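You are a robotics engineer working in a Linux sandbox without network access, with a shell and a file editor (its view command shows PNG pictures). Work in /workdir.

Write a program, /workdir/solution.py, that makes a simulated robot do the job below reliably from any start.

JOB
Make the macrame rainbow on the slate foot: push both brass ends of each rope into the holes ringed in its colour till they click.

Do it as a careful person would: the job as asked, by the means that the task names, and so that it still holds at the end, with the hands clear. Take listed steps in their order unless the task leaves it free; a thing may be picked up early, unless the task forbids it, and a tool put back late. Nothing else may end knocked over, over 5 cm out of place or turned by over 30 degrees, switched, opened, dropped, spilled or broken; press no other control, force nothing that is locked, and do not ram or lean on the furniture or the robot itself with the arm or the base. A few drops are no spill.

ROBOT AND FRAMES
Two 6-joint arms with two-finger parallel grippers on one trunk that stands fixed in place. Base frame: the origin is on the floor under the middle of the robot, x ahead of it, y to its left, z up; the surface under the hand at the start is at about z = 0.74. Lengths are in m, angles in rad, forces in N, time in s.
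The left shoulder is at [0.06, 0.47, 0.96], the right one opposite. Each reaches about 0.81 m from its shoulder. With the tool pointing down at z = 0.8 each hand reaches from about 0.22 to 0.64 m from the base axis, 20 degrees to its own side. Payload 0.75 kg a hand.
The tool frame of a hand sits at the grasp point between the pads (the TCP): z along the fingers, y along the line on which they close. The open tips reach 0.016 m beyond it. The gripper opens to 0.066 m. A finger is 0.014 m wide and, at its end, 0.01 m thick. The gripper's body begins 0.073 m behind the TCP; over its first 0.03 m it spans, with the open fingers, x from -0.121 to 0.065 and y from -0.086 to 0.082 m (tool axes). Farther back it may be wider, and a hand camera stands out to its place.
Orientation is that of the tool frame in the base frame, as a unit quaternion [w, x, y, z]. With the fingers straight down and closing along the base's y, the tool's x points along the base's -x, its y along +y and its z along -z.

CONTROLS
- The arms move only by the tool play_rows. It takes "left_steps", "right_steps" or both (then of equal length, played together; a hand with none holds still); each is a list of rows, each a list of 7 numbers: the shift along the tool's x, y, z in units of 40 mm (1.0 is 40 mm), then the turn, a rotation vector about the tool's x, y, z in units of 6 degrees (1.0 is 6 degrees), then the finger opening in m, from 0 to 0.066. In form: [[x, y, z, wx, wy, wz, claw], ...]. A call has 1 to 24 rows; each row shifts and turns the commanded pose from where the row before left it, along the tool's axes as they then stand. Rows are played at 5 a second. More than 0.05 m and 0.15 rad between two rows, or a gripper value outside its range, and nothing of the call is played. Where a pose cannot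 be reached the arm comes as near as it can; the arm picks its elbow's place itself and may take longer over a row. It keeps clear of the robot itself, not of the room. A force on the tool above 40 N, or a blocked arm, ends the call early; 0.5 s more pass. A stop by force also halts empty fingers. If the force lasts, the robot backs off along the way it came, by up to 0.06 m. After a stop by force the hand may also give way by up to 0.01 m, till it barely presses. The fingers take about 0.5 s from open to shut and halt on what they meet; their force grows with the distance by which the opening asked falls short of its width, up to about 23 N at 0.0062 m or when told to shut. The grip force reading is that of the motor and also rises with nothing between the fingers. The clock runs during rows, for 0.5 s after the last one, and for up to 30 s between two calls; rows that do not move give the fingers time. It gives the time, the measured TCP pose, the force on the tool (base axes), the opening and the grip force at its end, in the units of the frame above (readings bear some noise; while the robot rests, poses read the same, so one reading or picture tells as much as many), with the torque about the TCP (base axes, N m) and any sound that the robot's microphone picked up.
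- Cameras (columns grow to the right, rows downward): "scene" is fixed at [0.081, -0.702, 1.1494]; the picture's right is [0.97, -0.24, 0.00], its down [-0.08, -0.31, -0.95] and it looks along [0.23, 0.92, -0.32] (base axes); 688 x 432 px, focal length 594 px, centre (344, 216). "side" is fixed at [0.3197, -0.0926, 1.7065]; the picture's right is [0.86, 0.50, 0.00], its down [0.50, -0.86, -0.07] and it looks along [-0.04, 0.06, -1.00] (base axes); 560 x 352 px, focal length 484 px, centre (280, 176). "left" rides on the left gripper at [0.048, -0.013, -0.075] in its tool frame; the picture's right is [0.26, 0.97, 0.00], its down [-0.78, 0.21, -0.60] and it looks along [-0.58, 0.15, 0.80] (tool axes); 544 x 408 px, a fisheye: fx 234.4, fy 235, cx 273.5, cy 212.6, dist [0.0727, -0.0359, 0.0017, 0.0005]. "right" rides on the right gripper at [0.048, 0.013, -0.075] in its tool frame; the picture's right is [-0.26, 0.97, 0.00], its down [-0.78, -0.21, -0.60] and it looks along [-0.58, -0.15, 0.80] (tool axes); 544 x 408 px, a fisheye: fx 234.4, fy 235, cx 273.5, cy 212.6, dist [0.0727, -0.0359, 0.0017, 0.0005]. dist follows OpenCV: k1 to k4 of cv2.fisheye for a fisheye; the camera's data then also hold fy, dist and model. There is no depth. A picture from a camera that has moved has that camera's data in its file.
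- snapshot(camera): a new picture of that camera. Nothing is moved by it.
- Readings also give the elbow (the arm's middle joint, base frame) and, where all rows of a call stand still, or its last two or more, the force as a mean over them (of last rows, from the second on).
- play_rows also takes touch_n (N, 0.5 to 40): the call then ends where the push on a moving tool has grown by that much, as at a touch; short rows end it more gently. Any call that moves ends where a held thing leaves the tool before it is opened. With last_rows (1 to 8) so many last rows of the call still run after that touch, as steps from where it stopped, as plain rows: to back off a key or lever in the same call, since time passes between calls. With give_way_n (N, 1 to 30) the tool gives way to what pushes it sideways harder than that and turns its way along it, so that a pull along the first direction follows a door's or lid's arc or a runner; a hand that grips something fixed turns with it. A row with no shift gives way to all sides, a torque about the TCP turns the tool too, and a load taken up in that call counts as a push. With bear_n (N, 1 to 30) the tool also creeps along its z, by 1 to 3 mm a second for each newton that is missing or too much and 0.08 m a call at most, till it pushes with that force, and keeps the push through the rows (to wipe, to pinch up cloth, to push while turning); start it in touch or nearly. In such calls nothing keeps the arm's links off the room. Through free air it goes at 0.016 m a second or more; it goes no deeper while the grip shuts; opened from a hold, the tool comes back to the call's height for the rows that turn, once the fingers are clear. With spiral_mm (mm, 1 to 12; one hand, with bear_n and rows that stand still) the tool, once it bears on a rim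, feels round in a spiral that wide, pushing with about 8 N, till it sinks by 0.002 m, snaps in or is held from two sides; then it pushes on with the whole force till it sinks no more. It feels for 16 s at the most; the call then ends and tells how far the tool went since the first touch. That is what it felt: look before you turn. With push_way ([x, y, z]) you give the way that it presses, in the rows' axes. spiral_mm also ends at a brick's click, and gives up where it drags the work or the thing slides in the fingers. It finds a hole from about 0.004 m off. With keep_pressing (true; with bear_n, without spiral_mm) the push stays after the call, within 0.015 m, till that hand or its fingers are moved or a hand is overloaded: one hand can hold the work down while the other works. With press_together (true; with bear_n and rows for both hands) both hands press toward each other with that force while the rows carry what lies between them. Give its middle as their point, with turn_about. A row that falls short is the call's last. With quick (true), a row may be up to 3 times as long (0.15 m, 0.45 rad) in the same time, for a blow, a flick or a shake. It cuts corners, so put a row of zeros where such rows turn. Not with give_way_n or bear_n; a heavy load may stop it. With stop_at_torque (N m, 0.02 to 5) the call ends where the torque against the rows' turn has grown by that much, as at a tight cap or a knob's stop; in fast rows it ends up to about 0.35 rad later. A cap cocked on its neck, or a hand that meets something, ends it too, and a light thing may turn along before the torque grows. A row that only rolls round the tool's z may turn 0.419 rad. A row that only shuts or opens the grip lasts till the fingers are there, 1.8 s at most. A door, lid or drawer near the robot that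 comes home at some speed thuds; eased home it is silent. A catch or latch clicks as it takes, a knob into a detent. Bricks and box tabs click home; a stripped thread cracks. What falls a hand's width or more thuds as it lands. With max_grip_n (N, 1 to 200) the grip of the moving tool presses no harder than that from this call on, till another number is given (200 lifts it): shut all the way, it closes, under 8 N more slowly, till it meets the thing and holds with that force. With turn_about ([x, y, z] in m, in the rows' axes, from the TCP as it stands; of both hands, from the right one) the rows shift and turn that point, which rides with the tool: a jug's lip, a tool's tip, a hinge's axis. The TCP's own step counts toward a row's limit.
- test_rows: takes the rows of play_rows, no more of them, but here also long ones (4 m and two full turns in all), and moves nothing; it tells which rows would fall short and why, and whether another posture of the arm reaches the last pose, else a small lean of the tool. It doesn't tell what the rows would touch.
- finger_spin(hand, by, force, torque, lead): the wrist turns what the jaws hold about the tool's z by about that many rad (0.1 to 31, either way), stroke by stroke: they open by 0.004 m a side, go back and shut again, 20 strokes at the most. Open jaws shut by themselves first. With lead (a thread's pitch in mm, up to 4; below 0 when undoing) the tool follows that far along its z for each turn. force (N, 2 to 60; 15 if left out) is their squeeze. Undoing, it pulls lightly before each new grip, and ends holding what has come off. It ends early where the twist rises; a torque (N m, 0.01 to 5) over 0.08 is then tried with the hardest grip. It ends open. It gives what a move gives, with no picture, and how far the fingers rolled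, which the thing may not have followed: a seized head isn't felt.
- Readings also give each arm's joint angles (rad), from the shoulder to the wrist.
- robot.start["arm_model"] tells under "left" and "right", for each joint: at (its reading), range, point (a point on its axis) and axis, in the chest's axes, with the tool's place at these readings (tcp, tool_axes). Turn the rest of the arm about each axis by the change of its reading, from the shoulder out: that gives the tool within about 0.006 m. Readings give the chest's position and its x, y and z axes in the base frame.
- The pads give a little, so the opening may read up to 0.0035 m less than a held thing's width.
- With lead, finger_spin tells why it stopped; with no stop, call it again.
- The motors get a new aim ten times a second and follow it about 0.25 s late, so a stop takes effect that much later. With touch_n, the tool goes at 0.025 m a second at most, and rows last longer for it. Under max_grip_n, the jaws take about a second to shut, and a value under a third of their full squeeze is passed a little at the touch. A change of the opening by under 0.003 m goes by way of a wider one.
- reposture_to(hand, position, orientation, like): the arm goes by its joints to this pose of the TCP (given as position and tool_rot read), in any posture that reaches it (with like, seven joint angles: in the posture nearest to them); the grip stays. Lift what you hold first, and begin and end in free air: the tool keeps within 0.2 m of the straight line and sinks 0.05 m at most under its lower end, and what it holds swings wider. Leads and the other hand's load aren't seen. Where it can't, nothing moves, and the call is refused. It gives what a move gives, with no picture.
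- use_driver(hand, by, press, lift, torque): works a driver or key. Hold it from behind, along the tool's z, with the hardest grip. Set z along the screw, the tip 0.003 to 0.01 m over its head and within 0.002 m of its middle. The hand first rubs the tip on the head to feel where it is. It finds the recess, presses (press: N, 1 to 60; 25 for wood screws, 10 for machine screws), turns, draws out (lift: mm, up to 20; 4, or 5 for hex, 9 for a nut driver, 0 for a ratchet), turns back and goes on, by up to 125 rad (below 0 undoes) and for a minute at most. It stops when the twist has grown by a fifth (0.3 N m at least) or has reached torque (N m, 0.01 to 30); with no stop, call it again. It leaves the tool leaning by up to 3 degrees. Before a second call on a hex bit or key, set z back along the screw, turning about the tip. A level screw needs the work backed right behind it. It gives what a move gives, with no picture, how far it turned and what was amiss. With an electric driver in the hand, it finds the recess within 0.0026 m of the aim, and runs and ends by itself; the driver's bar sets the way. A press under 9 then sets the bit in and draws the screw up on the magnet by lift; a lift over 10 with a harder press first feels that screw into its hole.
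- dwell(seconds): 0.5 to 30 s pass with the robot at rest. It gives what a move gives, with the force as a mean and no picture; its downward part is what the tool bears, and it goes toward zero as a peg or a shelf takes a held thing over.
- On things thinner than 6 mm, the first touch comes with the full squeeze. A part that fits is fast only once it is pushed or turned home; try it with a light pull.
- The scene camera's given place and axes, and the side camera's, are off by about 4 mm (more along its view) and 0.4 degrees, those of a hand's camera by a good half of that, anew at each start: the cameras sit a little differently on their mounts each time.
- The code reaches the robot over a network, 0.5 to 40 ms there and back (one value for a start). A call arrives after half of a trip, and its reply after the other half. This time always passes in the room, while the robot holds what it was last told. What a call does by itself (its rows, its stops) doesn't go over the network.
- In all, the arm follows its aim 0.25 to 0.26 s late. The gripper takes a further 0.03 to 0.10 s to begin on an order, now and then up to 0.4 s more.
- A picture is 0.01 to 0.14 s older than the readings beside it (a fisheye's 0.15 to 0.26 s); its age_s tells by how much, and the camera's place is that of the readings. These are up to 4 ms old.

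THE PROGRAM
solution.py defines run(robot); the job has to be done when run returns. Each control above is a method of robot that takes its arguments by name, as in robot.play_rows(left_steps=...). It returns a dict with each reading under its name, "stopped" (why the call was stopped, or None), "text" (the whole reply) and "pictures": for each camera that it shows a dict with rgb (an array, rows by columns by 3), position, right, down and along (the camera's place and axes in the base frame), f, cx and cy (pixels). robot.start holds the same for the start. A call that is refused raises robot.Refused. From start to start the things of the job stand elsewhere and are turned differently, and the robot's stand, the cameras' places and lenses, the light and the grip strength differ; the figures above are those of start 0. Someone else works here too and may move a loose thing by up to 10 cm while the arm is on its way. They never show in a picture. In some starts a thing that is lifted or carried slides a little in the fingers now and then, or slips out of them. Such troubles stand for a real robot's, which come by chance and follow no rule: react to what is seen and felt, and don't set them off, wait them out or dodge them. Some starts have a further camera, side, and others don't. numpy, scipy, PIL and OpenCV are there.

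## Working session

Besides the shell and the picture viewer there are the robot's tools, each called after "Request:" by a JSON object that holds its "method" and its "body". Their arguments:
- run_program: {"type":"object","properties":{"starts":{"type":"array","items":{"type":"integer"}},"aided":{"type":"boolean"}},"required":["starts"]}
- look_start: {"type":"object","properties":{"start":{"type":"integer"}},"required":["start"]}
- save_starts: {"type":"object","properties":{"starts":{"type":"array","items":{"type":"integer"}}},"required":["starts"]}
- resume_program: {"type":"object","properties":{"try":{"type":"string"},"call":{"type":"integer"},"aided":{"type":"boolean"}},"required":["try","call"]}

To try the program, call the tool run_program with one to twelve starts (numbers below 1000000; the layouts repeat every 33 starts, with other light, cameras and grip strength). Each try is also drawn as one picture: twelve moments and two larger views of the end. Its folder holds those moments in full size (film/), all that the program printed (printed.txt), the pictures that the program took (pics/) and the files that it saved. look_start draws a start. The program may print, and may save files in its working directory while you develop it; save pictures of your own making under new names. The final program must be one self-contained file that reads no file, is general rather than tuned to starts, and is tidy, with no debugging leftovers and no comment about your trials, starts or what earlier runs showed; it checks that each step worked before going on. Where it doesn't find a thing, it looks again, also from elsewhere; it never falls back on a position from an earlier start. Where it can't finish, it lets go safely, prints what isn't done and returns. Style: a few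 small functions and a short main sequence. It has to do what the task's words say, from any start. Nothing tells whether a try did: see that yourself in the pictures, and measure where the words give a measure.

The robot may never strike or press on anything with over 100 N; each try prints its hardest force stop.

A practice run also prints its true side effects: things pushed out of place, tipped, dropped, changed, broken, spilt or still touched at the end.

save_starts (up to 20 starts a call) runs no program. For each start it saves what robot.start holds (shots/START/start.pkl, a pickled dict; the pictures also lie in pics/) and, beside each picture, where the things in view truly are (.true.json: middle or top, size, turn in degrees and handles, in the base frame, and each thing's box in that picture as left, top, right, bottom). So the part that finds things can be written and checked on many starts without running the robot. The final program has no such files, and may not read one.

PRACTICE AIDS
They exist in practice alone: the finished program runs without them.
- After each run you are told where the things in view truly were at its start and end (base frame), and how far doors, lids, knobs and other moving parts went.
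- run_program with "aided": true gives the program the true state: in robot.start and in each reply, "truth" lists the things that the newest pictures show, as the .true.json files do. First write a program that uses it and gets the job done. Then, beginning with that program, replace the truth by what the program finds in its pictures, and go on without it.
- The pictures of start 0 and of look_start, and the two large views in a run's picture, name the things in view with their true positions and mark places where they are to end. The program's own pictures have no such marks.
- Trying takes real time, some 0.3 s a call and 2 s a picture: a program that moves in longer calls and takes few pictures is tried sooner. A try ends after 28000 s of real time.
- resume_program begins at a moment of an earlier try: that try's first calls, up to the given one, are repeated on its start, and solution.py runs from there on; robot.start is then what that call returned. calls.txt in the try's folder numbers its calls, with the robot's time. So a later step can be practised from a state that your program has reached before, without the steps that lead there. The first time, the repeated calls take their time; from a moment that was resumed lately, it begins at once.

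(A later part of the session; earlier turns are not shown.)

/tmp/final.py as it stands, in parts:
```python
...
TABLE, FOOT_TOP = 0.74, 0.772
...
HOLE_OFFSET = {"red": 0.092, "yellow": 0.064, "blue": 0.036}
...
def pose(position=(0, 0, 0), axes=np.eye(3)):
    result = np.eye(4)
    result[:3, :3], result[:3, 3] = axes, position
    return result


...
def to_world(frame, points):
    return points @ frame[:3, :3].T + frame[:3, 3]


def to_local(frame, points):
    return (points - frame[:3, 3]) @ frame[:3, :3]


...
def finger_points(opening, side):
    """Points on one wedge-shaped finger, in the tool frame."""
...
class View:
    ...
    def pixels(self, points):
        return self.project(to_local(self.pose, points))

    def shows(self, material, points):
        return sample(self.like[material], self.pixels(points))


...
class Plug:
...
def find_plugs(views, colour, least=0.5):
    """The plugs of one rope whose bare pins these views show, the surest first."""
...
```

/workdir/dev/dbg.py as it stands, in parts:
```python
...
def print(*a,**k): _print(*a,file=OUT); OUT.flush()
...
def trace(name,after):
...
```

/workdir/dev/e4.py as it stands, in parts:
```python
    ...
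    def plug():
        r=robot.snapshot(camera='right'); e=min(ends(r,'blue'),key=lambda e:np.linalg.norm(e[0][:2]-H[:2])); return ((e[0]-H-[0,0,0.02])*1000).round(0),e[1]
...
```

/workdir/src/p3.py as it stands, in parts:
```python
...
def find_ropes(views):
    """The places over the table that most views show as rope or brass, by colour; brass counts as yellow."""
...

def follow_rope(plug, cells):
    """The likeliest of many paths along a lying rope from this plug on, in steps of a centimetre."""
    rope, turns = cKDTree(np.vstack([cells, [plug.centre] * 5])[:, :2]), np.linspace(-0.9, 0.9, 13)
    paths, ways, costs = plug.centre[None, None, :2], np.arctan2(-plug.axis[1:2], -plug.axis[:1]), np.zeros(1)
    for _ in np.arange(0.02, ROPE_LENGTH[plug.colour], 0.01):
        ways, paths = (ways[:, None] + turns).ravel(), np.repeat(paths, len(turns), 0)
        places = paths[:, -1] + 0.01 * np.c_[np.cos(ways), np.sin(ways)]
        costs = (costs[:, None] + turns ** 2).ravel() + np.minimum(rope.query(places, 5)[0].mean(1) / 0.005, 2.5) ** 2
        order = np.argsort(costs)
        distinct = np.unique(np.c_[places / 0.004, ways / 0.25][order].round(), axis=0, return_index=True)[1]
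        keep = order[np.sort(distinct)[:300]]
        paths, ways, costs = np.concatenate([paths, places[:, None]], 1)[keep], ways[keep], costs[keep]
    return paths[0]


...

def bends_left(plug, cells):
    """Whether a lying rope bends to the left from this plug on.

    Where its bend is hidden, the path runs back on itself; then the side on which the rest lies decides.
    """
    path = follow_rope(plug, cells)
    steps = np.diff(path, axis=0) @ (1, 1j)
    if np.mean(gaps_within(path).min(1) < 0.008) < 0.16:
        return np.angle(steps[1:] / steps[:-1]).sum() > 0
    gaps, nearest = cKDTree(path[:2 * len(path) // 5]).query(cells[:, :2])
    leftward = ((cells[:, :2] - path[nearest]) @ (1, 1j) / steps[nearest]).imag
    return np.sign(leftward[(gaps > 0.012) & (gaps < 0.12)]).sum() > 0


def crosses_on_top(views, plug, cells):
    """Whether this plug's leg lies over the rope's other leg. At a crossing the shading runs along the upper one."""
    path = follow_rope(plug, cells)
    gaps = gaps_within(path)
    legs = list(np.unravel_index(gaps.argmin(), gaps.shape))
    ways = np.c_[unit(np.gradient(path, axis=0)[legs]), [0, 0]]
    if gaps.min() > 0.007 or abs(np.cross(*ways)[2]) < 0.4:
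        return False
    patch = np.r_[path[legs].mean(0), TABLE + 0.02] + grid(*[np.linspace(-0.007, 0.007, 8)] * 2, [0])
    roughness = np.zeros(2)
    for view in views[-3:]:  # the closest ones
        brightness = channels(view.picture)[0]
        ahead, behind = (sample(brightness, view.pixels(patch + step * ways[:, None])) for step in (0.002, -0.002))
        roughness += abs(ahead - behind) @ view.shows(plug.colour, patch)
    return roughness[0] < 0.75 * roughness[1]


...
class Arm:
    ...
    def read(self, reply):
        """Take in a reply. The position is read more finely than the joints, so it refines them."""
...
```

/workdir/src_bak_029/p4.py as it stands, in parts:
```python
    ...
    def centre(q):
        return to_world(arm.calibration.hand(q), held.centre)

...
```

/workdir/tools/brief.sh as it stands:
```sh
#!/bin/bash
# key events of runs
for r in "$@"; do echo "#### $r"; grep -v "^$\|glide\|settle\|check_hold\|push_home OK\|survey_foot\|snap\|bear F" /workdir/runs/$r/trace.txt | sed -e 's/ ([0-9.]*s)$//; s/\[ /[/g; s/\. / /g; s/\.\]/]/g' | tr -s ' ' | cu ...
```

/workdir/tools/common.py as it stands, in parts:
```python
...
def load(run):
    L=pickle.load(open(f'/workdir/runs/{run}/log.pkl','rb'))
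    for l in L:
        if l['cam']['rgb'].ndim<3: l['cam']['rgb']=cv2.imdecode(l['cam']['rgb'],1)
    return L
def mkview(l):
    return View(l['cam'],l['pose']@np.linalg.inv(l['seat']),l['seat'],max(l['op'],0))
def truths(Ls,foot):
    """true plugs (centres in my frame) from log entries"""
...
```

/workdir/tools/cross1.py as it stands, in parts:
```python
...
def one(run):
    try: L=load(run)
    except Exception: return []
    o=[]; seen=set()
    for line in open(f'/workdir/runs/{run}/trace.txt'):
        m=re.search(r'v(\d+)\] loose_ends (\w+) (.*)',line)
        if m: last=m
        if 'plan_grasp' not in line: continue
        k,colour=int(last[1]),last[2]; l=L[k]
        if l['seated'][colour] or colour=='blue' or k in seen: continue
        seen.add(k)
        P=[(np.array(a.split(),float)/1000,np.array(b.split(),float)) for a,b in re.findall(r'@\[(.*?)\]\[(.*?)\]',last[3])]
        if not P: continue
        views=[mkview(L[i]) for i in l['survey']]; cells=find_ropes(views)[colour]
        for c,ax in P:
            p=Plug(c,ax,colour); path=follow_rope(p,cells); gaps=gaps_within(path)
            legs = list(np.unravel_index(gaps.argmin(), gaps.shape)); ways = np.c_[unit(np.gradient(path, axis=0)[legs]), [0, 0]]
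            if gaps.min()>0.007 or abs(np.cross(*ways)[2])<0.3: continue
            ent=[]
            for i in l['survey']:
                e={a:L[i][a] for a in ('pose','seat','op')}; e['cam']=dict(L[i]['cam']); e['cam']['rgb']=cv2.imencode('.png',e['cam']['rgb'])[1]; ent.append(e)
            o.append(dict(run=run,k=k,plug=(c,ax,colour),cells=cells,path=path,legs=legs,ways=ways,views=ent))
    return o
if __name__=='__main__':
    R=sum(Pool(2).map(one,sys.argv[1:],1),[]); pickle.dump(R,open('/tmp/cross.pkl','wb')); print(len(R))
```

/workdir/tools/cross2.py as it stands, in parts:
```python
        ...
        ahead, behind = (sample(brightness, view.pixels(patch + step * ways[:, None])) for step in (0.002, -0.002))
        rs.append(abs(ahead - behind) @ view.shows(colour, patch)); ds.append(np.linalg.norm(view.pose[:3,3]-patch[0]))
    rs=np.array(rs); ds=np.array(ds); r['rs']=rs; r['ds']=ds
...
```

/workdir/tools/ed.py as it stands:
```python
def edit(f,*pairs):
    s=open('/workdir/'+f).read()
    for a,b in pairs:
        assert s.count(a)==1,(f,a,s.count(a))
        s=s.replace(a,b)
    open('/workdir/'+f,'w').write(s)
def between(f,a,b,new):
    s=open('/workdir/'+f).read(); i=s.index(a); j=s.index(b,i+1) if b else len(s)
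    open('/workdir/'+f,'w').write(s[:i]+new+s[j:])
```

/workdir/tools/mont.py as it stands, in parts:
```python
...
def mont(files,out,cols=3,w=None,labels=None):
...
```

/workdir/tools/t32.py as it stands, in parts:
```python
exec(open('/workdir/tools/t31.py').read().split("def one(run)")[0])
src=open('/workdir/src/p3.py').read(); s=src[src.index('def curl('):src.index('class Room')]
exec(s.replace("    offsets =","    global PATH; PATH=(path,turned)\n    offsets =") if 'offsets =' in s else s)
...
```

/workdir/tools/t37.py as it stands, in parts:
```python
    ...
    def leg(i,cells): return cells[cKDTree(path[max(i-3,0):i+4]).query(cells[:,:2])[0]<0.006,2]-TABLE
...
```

```bash
cd /workdir; for s in 253 267 269 271 273 290; do echo "## $s"; grep -B3 "something is in" runs/058_start$s/trace.txt | sed -e 's/ ([0-9.]*s)$//' | tr -s ' ' | cut -c1-150 | grep -v "recover\|^--"; done; echo; sed -n 140,157p runs/058_start241/trace.txt | cut -c1-150;  grep -v "glide\|settle" runs/058_start269/trace.txt | sed -e 's/ ([0-9.]*s)$//' | tr -s ' ' | cut -c1-150 | awk '/PRESS start N z787 t3/{n++} n==1' | head -40
```

```text
## 253
[359 378s v58] settle miss [ 0. -0.9 0.1] [ 0.3 0. -0.2] F [-4. -6. 3.]
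[360 380s v58] glide miss [-3.7 2.7 6.1] [-0.2 -0.5 0.1] F [-12. -13. 10.]
yellow rope: something is in the fingers' way
## 267
[267 286s v42] settle miss [0.9 0.7 0.1] [ 0.2 0. -0.4] F [-5. -8. 3.]
[268 288s v42] glide miss [-4.8 5.7 7.7] [-0.7 -0.4 -0.3] F [-12. -11. 11.]
yellow rope: something is in the fingers' way
[288 311s v45] settle miss [-0.6 -0.5 -1.1] [0. 0.2 0. ] F [-4. -6. 2.]
[289 313s v45] glide miss [-2.6 3.8 6.3] [-0.2 -0.5 -0.1] F [-11. -12. 9.]
yellow rope: something is in the fingers' way
## 269
[697 756s v102] settle miss [ 0.1 -1.3 0. ] [0.3 0.1 0.1] F [-4. -6. 3.]
[698 758s v102] glide miss [-4.3 4.5 6.5] [-0.5 -0.3 -0.2] F [-11. -10. 12.]
yellow rope: something is in the fingers' way
## 271
[846 938s v123] settle miss [-0.6 -0.6 -0.4] [0.1 0.3 0. ] F [ 1. -1. -4.]
[847 940s v123] glide miss [-4.1 4. 8.1] [-0.2 -0.5 0.5] F [-13. -11. 10.]
blue rope: something is in the fingers' way
[865 960s v126] settle miss [-0.7 -1.1 -0.6] [0.1 0.1 0.2] F [-0. 0. -4.]
[866 962s v126] glide miss [-1.1 3.8 7.2] [-0.4 -0.6 -0.5] F [-14. -11. 11.]
blue rope: something is in the fingers' way
## 273
[268 283s v46] settle miss [ 0.4 -0.8 -0.4] [ 0.1 0.2 -0.1] F [-6. -6. 3.]
[269 285s v46] glide miss [-3.8 3.8 5.2] [-0.1 -0.5 -0.1] F [-13. -11. 9.]
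yellow rope: something is in the fingers' way
## 290
[532 616s v87] settle miss [-0.6 -0.1 -1.3] [0.1 0.1 0.1] F [-5. -7. 3.]
[533 618s v87] glide miss [-3.5 3.6 5.9] [ 0. -0.3 -0. ] F [-13. -13. 10.]
yellow rope: something is in the fingers' way

[364 407s v63] press True depth 17.1
[366 416s v63]      glide miss [-1.1 -0.4 -6.9] [ 0.1  0.5 -0.2] F [ 6.  8. -7.]
[369 421s v63]      glide miss [ 0.6 -0.5 -0.8] [ 0.  -0.1 -0.1] F [ 3.  6. -5.]
[370 422s v63]      glide miss [-0.8  1.1  2.1] [-0.1 -0.2  0.3] F [ 3.  6. -6.]
[371 425s v63] press_again OK (57.3s)
[371 425s v63] inspect {'red': {1, -1}, 'yellow': {-1}, 'blue': set()} (63.6s)
[381 434s v66] loose_ends yellow 0.82@[ 442. -149.  799.][-0.3 -0.1 -1. ] (1.2s)
[381 434s v66] plan_grasp cost 1.25 at [ 442. -149.  799.] (foot [-16. -95.  27.]) ax [-0.27 -0.09 -0.96] z [ 0.7   0.15 -0.7 ] op 0.021 y3.5 wrist 1 
[386 441s v67] refine_plug moved [-0.2  0.1  0.2] score 0.92 close 0.91 (0.0s)
[388 445s v67]      settle miss [-0.4 -0.5 -1. ] [-0.   0.2 -0.2] F [-0.  1. -5.]
[389 445s v68] sidestep -0.1 score 0.81 (0.0s)
[391 448s v68]      settle miss [-0.5 -0.3 -0.4] [-0.1  0.1 -0.2] F [ 4.  5. -4.]
[392 450s v68]      glide miss [-0.2  0.3  0.1] [ 0.1 -0.  -0.3] F [-5. -3.  4.]
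[395 452s v69] check_hold c [ 5.7 -0.  10.2] ang 59.6 yaw -0.1 fit 0.44 tip [ -21.  -100.1    1.6] rings 88 F [0. 1. 2.] w 0.0142 (1.2s)
[395 452s v69] pick_up held [ 5.7 -0.  10.2] ang 60 fit 0.44 w 0.0142 (25.3s)
[400 456s v69] carry_second heading 8 (11.4s)
[401 456s v70] FOOT MOVED [ 0.4593 -0.0545 -0.0178] [ 0.4701 -0.0357  0.1121]
[401 456s v70] check_hold c [5.8 0.  9.7] ang 58.3 yaw 0.1 fit 0.58 tip [-6.4 43.9 13.6] rings 89 F [-5. -9.  2.] w 0.0143 (1.5s)
 PRESS start N z787 t3 foot([0.487, -0.137], -96.0, 0) d-0.0/0.0/0.0 r0.0/0.0 F[2, 0, 7] T[-0.05, -0.07, -0.1]
 PRESS p4 l0.20 z785 t4 foot([0.487, -0.137], -96.0, 0) d-0.3/0.1/1.9 r0.1/-0.2 F[4, 1, 6] T[-0.11, -0.05, 0.01]
 PRESS p8 l0.15 z785 t5 foot([0.487, -0.137], -96.0, 0) d-0.5/0.0/2.4 r-0.5/0.1 F[2, -1, 11] T[-0.19, -0.16, 0.04]
 PRESS p12 l0.11 z784 t5 foot([0.487, -0.137], -96.0, 0) d-0.7/-0.1/2.8 r-0.8/0.3 F[1, -2, 13] T[-0.13, -0.01, 0.03]
 PRESS p15 l0.09 z783 t5 foot([0.487, -0.137], -96.0, 0) d-0.8/-0.1/4.0 r-0.7/0.6 F[0, -3, 18] T[-0.11, -0.07, 0.06]
 PRESS p18 l0.07 z783 t5 foot([0.487, -0.137], -96.0, 0) d-0.9/-0.1/4.4 r-0.7/1.0 F[2, -1, 16] T[-0.19, -0.48, -0.12]
 PRESS p21 l0.06 z782 t5 foot([0.487, -0.137], -96.0, 0) d-1.1/-0.1/6.0 r-0.7/1.4 F[0, -5, 22] T[-0.21, -0.49, 0.03]
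 PRESS rock2.0:21 l0.02 z782 t6 foot([0.487, -0.137], -96.0, 0) d-3.2/-0.0/13.2 r1.7/1.2 F[3, -3, 19] T[-0.13, -0.6, -0.06]
 PRESS rock2.1:21 l-0.20 z782 t4 foot([0.487, -0.137], -96.0, 0) d-2.5/0.1/14.4 r0.4/3.1 F[0, -1, 24] T[-0.55, 0.13, -0.12]
 PRESS rock2.2:21 l-0.20 z782 t4 foot([0.487, -0.137], -96.0, 0) d-2.5/0.1/14.5 r-0.8/1.8 F[0, -5, 25] T[-0.11, 0.0, -0.06]
 PRESS rock2.3:21 l-0.20 z782 t3 foot([0.487, -0.137], -96.0, 0) d-2.2/0.8/14.9 r1.0/-0.1 F[-5, -5, 24] T[-0.12, -0.73, -0.12]
 PRESS rock4.0:21 l-0.17 z781 t0 foot([0.487, -0.137], -96.0, 0) d-1.5/0.5/15.0 r4.7/1.5 F[1, -3, 21] T[-0.4, -0.76, -0.08]
 PRESS rock4.1:21 l-0.05 z782 t4 foot([0.487, -0.137], -96.0, 0) d-2.4/-0.2/14.1 r1.9/6.5 F[10, 0, 22] T[-0.45, -0.25, 0.1]
 PRESS rock4.2:21 l-0.20 z782 t4 foot([0.487, -0.137], -96.0, 0) d-2.7/0.5/14.8 r-0.8/2.6 F[5, -6, 29] T[-0.12, -0.12, 0.19]
 PRESS rock4.3:21 l-0.20 z782 t3 foot([0.487, -0.137], -96.0, 0) d-3.0/0.8/15.0 r2.9/-0.8 F[5, -2, 23] T[0.03, -0.8, -0.07]
 PRESS back21 l-0.20 z782 t3 foot([0.487, -0.137], -96.0, 0) d-2.7/0.3/15.1 r3.3/1.7 F[2, 2, 26] T[-0.68, -0.73, -0.18]
[395 418s v58] press False depth 20.0
[402 446s v59] check_hold c [-9.5 0. 15.1] ang 66.2 yaw 0.0 fit 0.47 tip [ 1. -91.9 11.6] rings 51 F [ 3. 4. -7.] w 0.0144
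[402 446s v59] withdraw depth -11.6
red rope: the plug has slid too far between the fingers
 [406 453.7 play_rows] {'right hand out of reach, approached as far as the arm can': "row 2 (row 2: the arm would meet the robot's body; short by 0.00
 [409 457.4 play_rows] {'right hand out of reach, approached as far as the arm can': "row 6 (row 6: the arm would meet the robot's body; short by 0.00
 [412 460.3 play_rows] {'right hand out of reach, approached as far as the arm can': "row 2 (row 2: the arm would meet the robot's body; short by 0.00
[413 461s v59] recover opening 0.023
[419 465s v61] inspect {'red': {1}, 'yellow': set(), 'blue': set()}
[431 474s v65] loose_ends red 0.86@[ 424. -129. 760.][-0.7 -0.1 -0.8]
[431 474s v65] plan_grasp cost 0.22 at [ 424. -129. 760.] (foot [-57. 5. -12.]) ax [-0.65 -0.08 -0.76] z [ 0.35 -0.31 -0.89] op 0.029 y-0.0 wrist 1
[434 478s v66] refine_plug moved [ 0.1 -0.1 -0.1] score 0.92 close 0.92
[436 481s v67] sidestep 0.3 score 0.94
[445 492s v68] check_hold c [ 3.5 0. 16.7] ang 59.5 yaw -0.0 fit 0.23 tip [-71.4 -0.6 -35.3] rings 0 F [ 0. -0. 0.] w 0.0142
[445 492s v68] pick_up held [ 3.5 0. 16.7] ang 59 fit 0.23 w 0.0142
[452 499s v68] carry_second heading 0
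[453 499s v69] check_hold c [ 1.7 0. 16.8] ang 69.3 yaw 0.1 fit 0.67 tip [ -1.8 -88. 25.3] rings 68 F [ 4. 6. -5.] w 0.0140
[457 504s v70] check_hold c [ 1.7 0. 16.7] ang 71.0 yaw 0.1 fit 0.73 tip [ -2.9 -91.4 3. ] rings 41 F [-2. -2. 5.] w 0.0140
[461 511s v70] enter_hole probe -1.7 depth 6.9 tip [ -0.3 -91.8 -6.9]
 PRESS start N z785 t4 foot([0.486, -0.137], -96.0, 0) d-0.0/-0.0/0.0 r0.0/0.0 F[4, 0, 6] T[-0.16, -0.06, -0.04]
 PRESS p4 l0.20 z785 t4 foot([0.486, -0.137], -96.0, 0) d-0.0/0.0/-0.0 r-0.0/-0.0 F[3, 1, 7] T[-0.1, -0.05, 0.02]
 PRESS p8 l0.20 z784 t4 foot([0.486, -0.137], -96.0, 0) d-0.3/-0.2/0.6 r-0.5/0.3 F[3, 0, 12] T[-0.17, -0.03, 0.03]
 PRESS p12 l0.15 z784 t5 foot([0.486, -0.137], -96.0, 0) d-0.6/-0.3/1.2 r-0.7/0.3 F[4, -3, 13] T[-0.03, -0.15, 0.15]
 PRESS p15 l0.10 z783 t5 foot([0.486, -0.137], -96.0, 0) d-0.7/-0.3/2.0 r-0.7/0.5 F[2, -4, 16] T[-0.07, -0.42, 0.01]
```

```bash
cd /workdir; tools/brief.sh 058_start274 | grep -v PRESS | sed -n '/inspect/,$p' | head -48 | cut -c1-160; python - <<'EOF'
import cv2,glob,numpy as np
ims=[cv2.imread(f'/workdir/runs/058_start{s}/film.png')[600:] for s in (274,267)]
cv2.imwrite('/workdir/view/a.png',np.vstack(ims))
EOF
```

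```text
[154 184s v26] inspect {'red': {1}, 'yellow': set(), 'blue': set()}
[164 192s v29] loose_ends red 0.78@[404 -17 760][-0.7 0.1 -0.7]
[164 192s v29] plan_grasp cost 0.21 at [404 -17 760] (foot [-54 34 -12]) ax [-0.71 0.07 -0.7 ] z [0.29 0.09 -0.95] op 0.029 y0.0 wrist 1
[167 196s v30] refine_plug moved [0.1 -0.1 -0.1] score 0.89 close 0.91
[173 204s v31] sidestep -0.2 score 0.95
[178 210s v32] pick_up held [0.8 -0.1 10.7] ang 61 fit 0.44 w 0.0143
[186 218s v32] carry_second heading 0
[194 228s v34] enter_hole probe -1.7 depth 3.8 tip [-0 -91.8 -3.8]
[206 230s v34] press True depth 13.7
[219 252s v36] inspect {'red': {1, -1}, 'yellow': set(), 'blue': set()}
[237 267s v42] loose_ends yellow 0.87@[263 11 747][-0.2 1 -0 ] 0.85@[298 18 748][-0.2 1 -0 ]
[237 267s v42] crosses_on_top True
[237 267s v42] plan_grasp cost 1.74 at [298 18 748] (foot [-159 68 -24]) ax [-0.19 0.98 -0.01] z [-0.06 0.46 -0.89] op 0.020 y0.0 wrist 1
[237 267s v42] rope_in_the_way blue
[256 284s v48] loose_ends blue 0.70@[375 59 749][0.4 0.9 -0.1] 0.69@[339 76 749][0.4 0.9 -0.1]
[259 288s v49] loose_ends blue 0.81@[339 76 748][0.4 0.9 -0 ] 0.80@[375 59 749][0.4 0.9 -0.1]
[259 288s v49] plan_drag cost 0.57 at [327 -17 748] (foot [-130 33 -24]) ax [0.84 -0.55 0 ] z [0.02 0.04 -1 ] op 0.021 y3.5 wrist 1 shift [-0 60 8] n3
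yellow rope: something is in the fingers' way
[270 311s v49] recover opening 0.066
[290 328s v55] loose_ends yellow 0.91@[262 11 748][-0.2 1 0 ] 0.86@[298 16 748][-0.2 1 0 ]
[290 328s v55] crosses_on_top True
[290 328s v55] plan_grasp cost 1.58 at [298 16 748] (foot [-159 66 -24]) ax [-0.18 0.98 0.01] z [-0.05 0.47 -0.88] op 0.020 y-0.0 wrist 1
[290 328s v55] rope_in_the_way blue
[309 347s v61] loose_ends blue 0.72@[338 76 749][0.4 0.9 -0.1] 0.68@[376 59 749][0.4 0.9 -0.1]
[315 353s v63] loose_ends blue 0.80@[338 76 749][0.4 0.9 -0 ] 0.79@[375 59 749][0.4 0.9 -0.1]
[315 353s v63] plan_drag cost 0.57 at [315 -0 748] (foot [-141 50 -24]) ax [-0.23 0.97 0 ] z [0.03 0.01 -1 ] op 0.021 y-3.5 wrist 1 shift [-0 60 8] n3
yellow rope: something is in the fingers' way
[328 381s v63] recover opening 0.066
[347 396s v69] loose_ends yellow 0.91@[263 11 748][-0.2 1 0 ] 0.83@[296 17 748][-0.2 1 0 ]
[347 396s v69] plan_grasp cost 0.88 at [263 11 748] (foot [-194 60 -24]) ax [-0.19 0.98 0.01] z [-0.13 0.46 -0.88] op 0.021 y3.5 wrist 1
[353 405s v70] refine_plug moved [-0.1 0 -0.1] score 0.97 close 0.96
[356 409s v71] sidestep 0.5 score 0.98
[367 423s v72] pick_up held [3.2 -0 12.5] ang 62 fit 0.64 w 0.0145
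[369 426s v73] bends_left True
[383 442s v74] carry_first heading 0 side -1
[395 457s v76] enter_hole probe -1.7 depth 4.5 tip [ 0.4 -64.2 -4.5]
[419 459s v76] press True depth 14.1
[437 495s v79] loose_ends yellow 0.90@[423 -74 788][-0.5 -0 -0.9]
[437 495s v79] plan_grasp cost 0.16 at [423 -74 788] (foot [-33 -23 16]) ax [-0.49 -0.05 -0.87] z [0.54 -0.04 -0.84] op 0.029 y0.0 wrist 1
[440 499s v80] refine_plug moved [-0.2 -0.3 0.4] score 0.95 close 0.92
[443 503s v81] sidestep 0.2 score 0.94
[448 509s v82] pick_up held [5.6 -0 13.1] ang 55 fit 0.50 w 0.0145
[452 513s v82] carry_second heading 4
[472 540s v85] enter_hole probe -1.7 depth 6.8 tip [-0.2 63.5 -6.8]
[492 542s v85] press True depth 14.2
[505 569s v87] inspect {'red': {1, -1}, 'yellow': {1, -1}, 'blue': set()}
[523 584s v93] loose_ends blue 0.69@[375 59 750][0.4 0.9 -0.1] 0.68@[338 77 749][0.4 0.9 -0.1]
[526 588s v94] loose_ends blue 0.79@[338 77 748][0.4 0.9 -0 ] 0.79@[375 59 749][0.4 0.9 -0.1]
```

View /workdir/view/a.png

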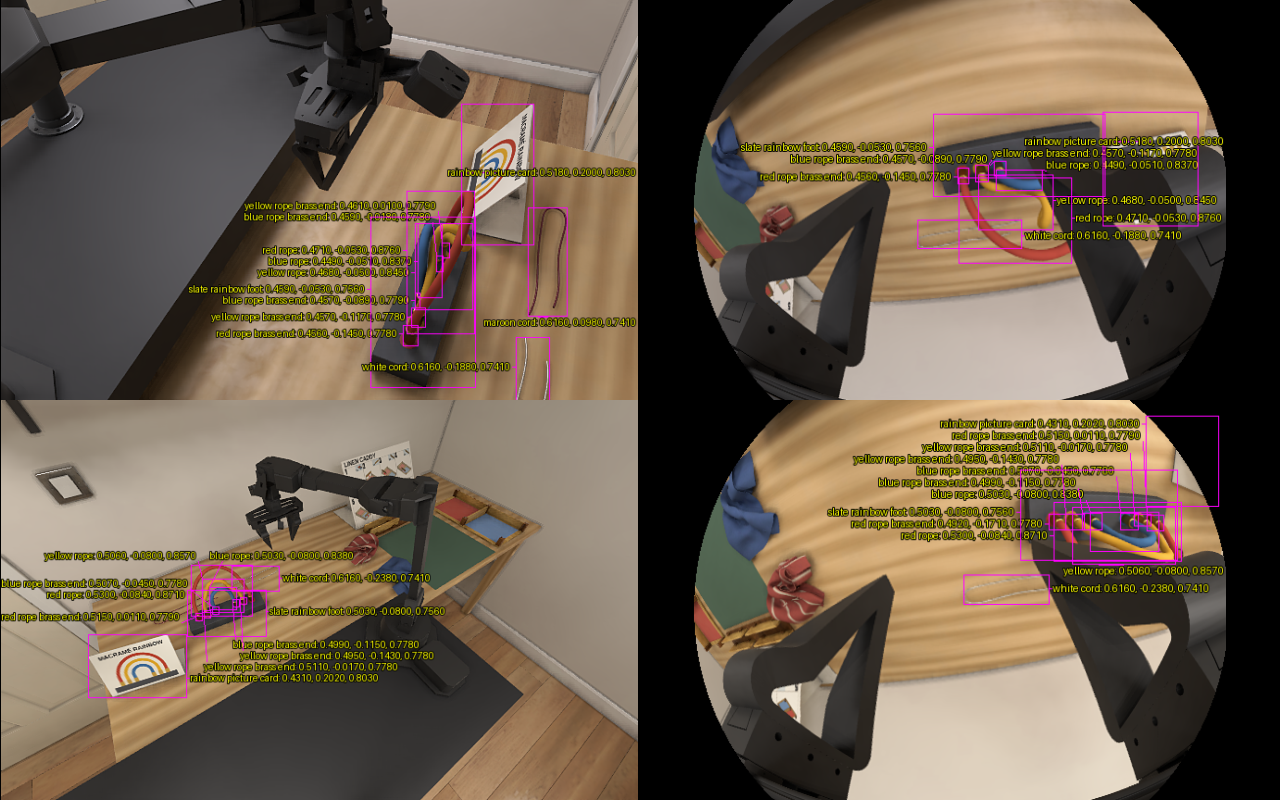

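```bash
cd /workdir; cat > tools/path.py <<'EOF'
exec(open('/workdir/tools/common.py').read())
# path.py colour RUN:k ...
colour=sys.argv[1]; ims=[];labs=[]
for a in sys.argv[2:]:
    run,ks=a.split(':'); L=load(run)
    for k in ks.split(','):
        idx=L[int(k)]['survey']; views=[mkview(L[i]) for i in idx]
        cells=find_ropes(views)[colour]; plugs=find_plugs(views,colour,0.5)[:2]
        c=np.mean([p.centre-0.07*p.axis for p in plugs],0); t=np.arange(0.11,-0.11,-0.0005)
        G=np.r_[c[:2],TABLE+0.009]+t[:,None,None]*X+t[None,:,None]*Y
        V=views[4]; im=cv2.remap(V.picture['rgb'][...,::-1].copy(),V.pixels(G).astype(np.float32),None,1)
        f=lambda p:(int((c[1]+0.11-p[1])/0.0005),int((c[0]+0.11-p[0])/0.0005))
        for p in cells: cv2.circle(im,f(p),0,(0,0,0),-1)
        lab=run[9:]+':'+k
        for p,col in zip(plugs,((0,0,255),(255,0,0))):
            for x in follow_rope(p,cells): cv2.circle(im,f(x),2,col,-1)
            lab+=' %s%s'%('L' if bends_left(p,cells) else 'R','top' if crosses_on_top(views,p,cells) else '')
        ims.append(im); labs.append(lab)
mont(ims,'/workdir/view/a.png',3,440,labs)
EOF
python tools/path.py yellow 058_start274:42,55,69; cat > /tmp/e.py <<'EOF'
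exec(open('/workdir/tools/common.py').read())
ims=[];labs=[]
for run,i in (('253',58),('267',42),('267',45),('269',102),('271',123),('271',126),('273',46),('290',87)):
    L=load('058_start'+run); l=L[i]; v=mkview(l); im=l['cam']['rgb'][...,::-1].copy()
    tool=l['tool']@pose(0.06*Z)
    for s in (-1,1):
        for x,y in v.pixels(to_world(tool,finger_points(0.023,s)[:30])): cv2.circle(im,(int(x+.5),int(y+.5)),0,(0,255,0),-1)
    ims.append(im[20:220,150:400]); labs.append(run+':%d'%i)
    print(run,to_local(l['foot'],tool[:3,3]),tool[:3,2],l['rings'],[(c,np.round(to_local(l['foot'],p),3).tolist(),t) for c,p,t in truths([l],l['foot']) if np.linalg.norm(p-tool[:3,3])<0.07])
mont(ims,'/workdir/view/b.png',4,380,labs)
EOF
python /tmp/e.py
```

```text
253 [-0.006  0.064  0.026] [ 0.805  0.056 -0.59 ] 98 [('yellow', [-0.049, 0.027, -0.013], 20), ('yellow', [-0.0, 0.064, 0.012], 3), ('red', [0.001, 0.092, 0.006], 1)]
267 [-0.007  0.062  0.024] [ 0.803  0.035 -0.595] 98 [('yellow', [-0.001, 0.063, 0.012], 3), ('red', [0.001, 0.092, 0.006], 1)]
267 [-0.007  0.064  0.026] [ 0.795  0.152 -0.588] 101 [('yellow', [0.0, 0.063, 0.012], 2), ('red', [0.001, 0.093, 0.007], 1)]
269 [-0.006  0.062  0.024] [ 0.804  0.    -0.594] 99 [('yellow', [-0.05, 0.03, -0.013], 21), ('yellow', [-0.001, 0.063, 0.012], 2), ('red', [0.001, 0.092, 0.006], 1)]
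271 [-0.005  0.035  0.025] [ 0.807 -0.045 -0.589] 85 [('blue', [-0.001, 0.035, 0.012], 3), ('yellow', [-0.0, 0.063, 0.006], 1), ('red', [-0.001, 0.092, 0.007], 2)]
271 [-0.006  0.034  0.025] [ 0.802  0.071 -0.594] 90 [('blue', [-0.0, 0.036, 0.012], 2), ('yellow', [0.001, 0.065, 0.006], 1), ('red', [-0.0, 0.092, 0.006], 2)]
273 [-0.006  0.064  0.026] [ 0.801  0.093 -0.591] 96 [('yellow', [-0.0, 0.063, 0.012], 2), ('red', [0.0, 0.091, 0.006], 1)]
290 [-0.007  0.063  0.025] [ 0.8    0.1   -0.591] 95 [('yellow', [0.001, 0.063, 0.012], 3), ('red', [0.001, 0.091, 0.007], 1)]
```

View /workdir/view/a.png

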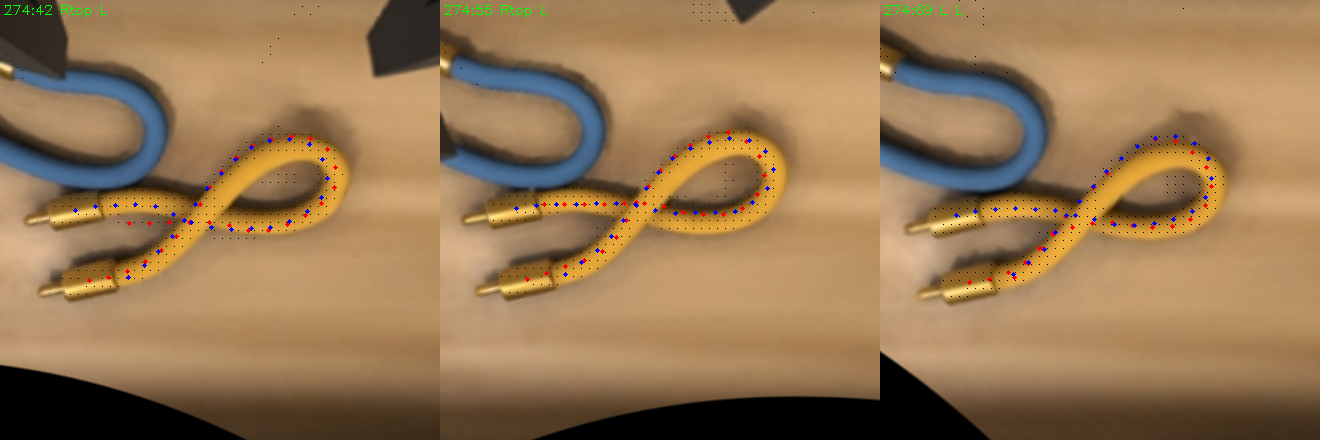

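View /workdir/view/b.png

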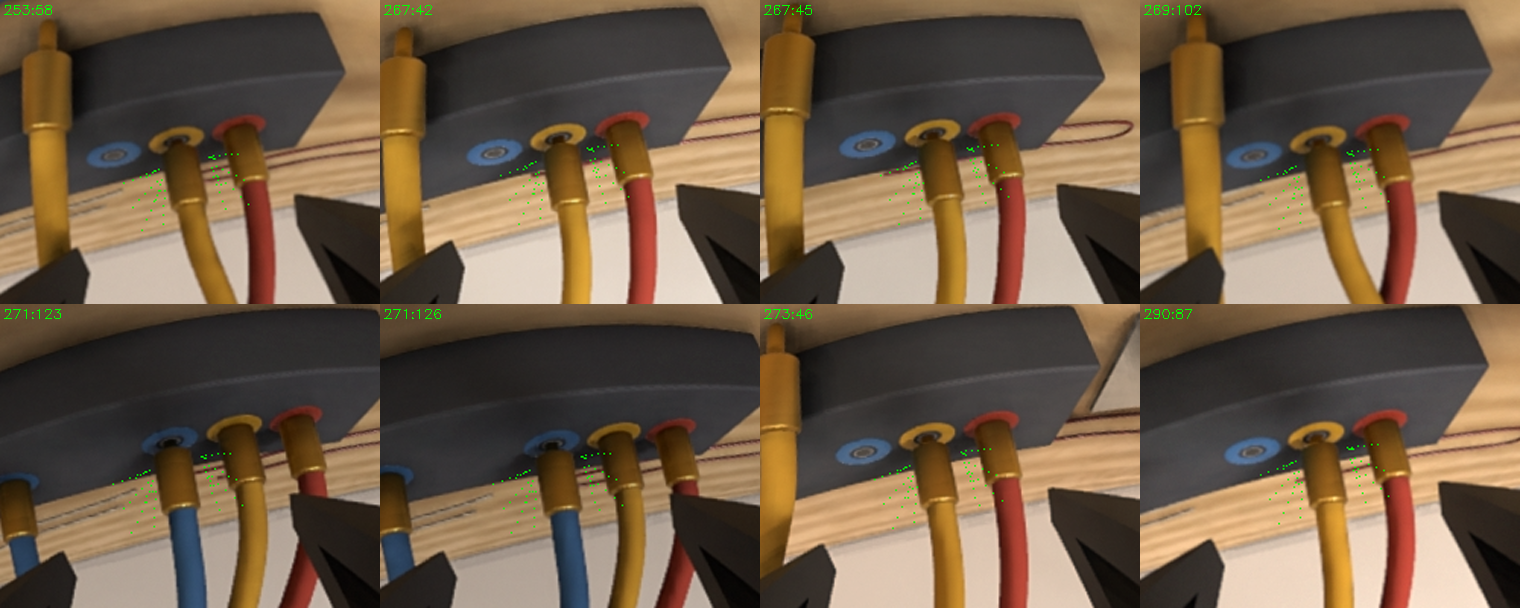

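```bash
cd /workdir; cp -r src src_bak_058; python - <<'EOF'
exec(open('tools/ed.py').read())
edit('src/p3.py',
 ('''def follow_rope(plug, cells):
    """The likeliest of many paths along a lying rope from this plug on, in steps of a centimetre."""
''','''def follow_rope(plug, ends, cells):
    """The likeliest of many paths along a lying rope, from this plug to the other end if that was seen."""
'''),
 ('''    return paths[0]
''','''    for end in ends:
        if np.linalg.norm(end.centre - plug.centre) > 0.001:
            costs += np.minimum(np.linalg.norm(paths[:, -1] - end.centre[:2], axis=1) / 0.01, 3) ** 2
    return paths[costs.argmin()]
'''),
 ('''def bends_left(plug, cells):
    """Whether a lying rope bends to the left from this plug on.
''','''def bends_left(path, cells):
    """Whether a lying rope bends to the left along this path.
'''),
 ('''    path = follow_rope(plug, cells)
    steps =''','''    steps ='''),
 ('''def crosses_on_top(views, plug, cells):
    """Whether this plug's leg lies over the rope's other leg. At a crossing the shading runs along the upper one."""
    path = follow_rope(plug, cells)
''','''def crosses_on_top(views, colour, path):
    """Whether a rope's first leg lies over its second. At a crossing the shading runs along the upper one."""
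'''),
 ('view.shows(plug.colour, patch)','view.shows(colour, patch)'))
EOF
cat > tools/cross3.py <<'EOF'
exec(open('/workdir/tools/common.py').read())
import re
from multiprocessing import Pool
def one(run):
    try: L=load(run)
    except Exception: return []
    o=[]; seen=set()
    for line in open(f'/workdir/runs/{run}/trace.txt'):
        m=re.search(r'v(\d+)\] loose_ends (\w+) (.*)',line)
        if m: last=m
        if 'plan_grasp' not in line: continue
        k,colour=int(last[1]),last[2]; l=L[k]
        if l['seated'][colour] or k in seen: continue
        seen.add(k)
        P=[Plug(np.array(a.split(),float)/1000,np.array(b.split(),float),colour) for a,b in re.findall(r'@\[(.*?)\]\[(.*?)\]',last[3])]
        if len(P)<2: continue
        views=[mkview(L[i]) for i in l['survey']]; cells=find_ropes(views)[colour]
        old=[follow_rope(p,[],cells) for p in P]; new=[follow_rope(p,P,cells) for p in P]
        f=lambda paths:' '.join(('L' if bends_left(p,cells) else 'R')+('t' if crosses_on_top(views,colour,p) else '') for p in paths)
        a,b=f(old),f(new); im=None
        if a!=b or 't' in b or b[0]==b.split()[1][0]:
            c=np.mean([p.centre-0.08*p.axis for p in P],0); t=np.arange(0.13,-0.13,-0.001)
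            G=np.r_[c[:2],TABLE+0.009]+t[:,None,None]*X+t[None,:,None]*Y
            V=views[min(4,len(views)-1)]; im=cv2.remap(V.picture['rgb'][...,::-1].copy(),V.pixels(G).astype(np.float32),None,1)
            g=lambda p:(int((c[1]+0.13-p[1])/0.001),int((c[0]+0.13-p[0])/0.001))
            for path,col in zip(new,((0,255,0),(255,255,255))):
                cv2.circle(im,g(path[0]),4,col,-1)
                for x in path: cv2.circle(im,g(x),1,col,-1)
        o.append((im,'%s:%d %s > %s'%(run[1:3]+run[8:].replace('t','_'),k,a,b),[np.linalg.norm(p[-1]-q.centre[:2]) for p,q in zip(new,P[::-1])],colour))
    return o
if __name__=='__main__':
    R=sum(Pool(2).map(one,sys.argv[1:],1),[]); print(len(R))
    for c in HOLE_OFFSET: print(c,np.percentile([r[2] for r in R if r[3]==c],[10,50,90,97]))
    A=[r for r in R if r[0] is not None]; print(len(A)); mont([r[0] for r in A],'/workdir/view/a.png',7,260,[r[1] for r in A])
EOF
time timeout 570 python tools/cross3.py $(cd runs; ls -d 033_* 034_* 035_* 036_* 054_* 058_*)
```

```text
274
red [0.018 0.035 0.05  0.104]
yellow [0.005 0.008 0.012 0.014]
blue [0.024 0.039 0.042 0.043]
39
real	2m13.417s
user	4m20.858s
sys	0m2.208s
```

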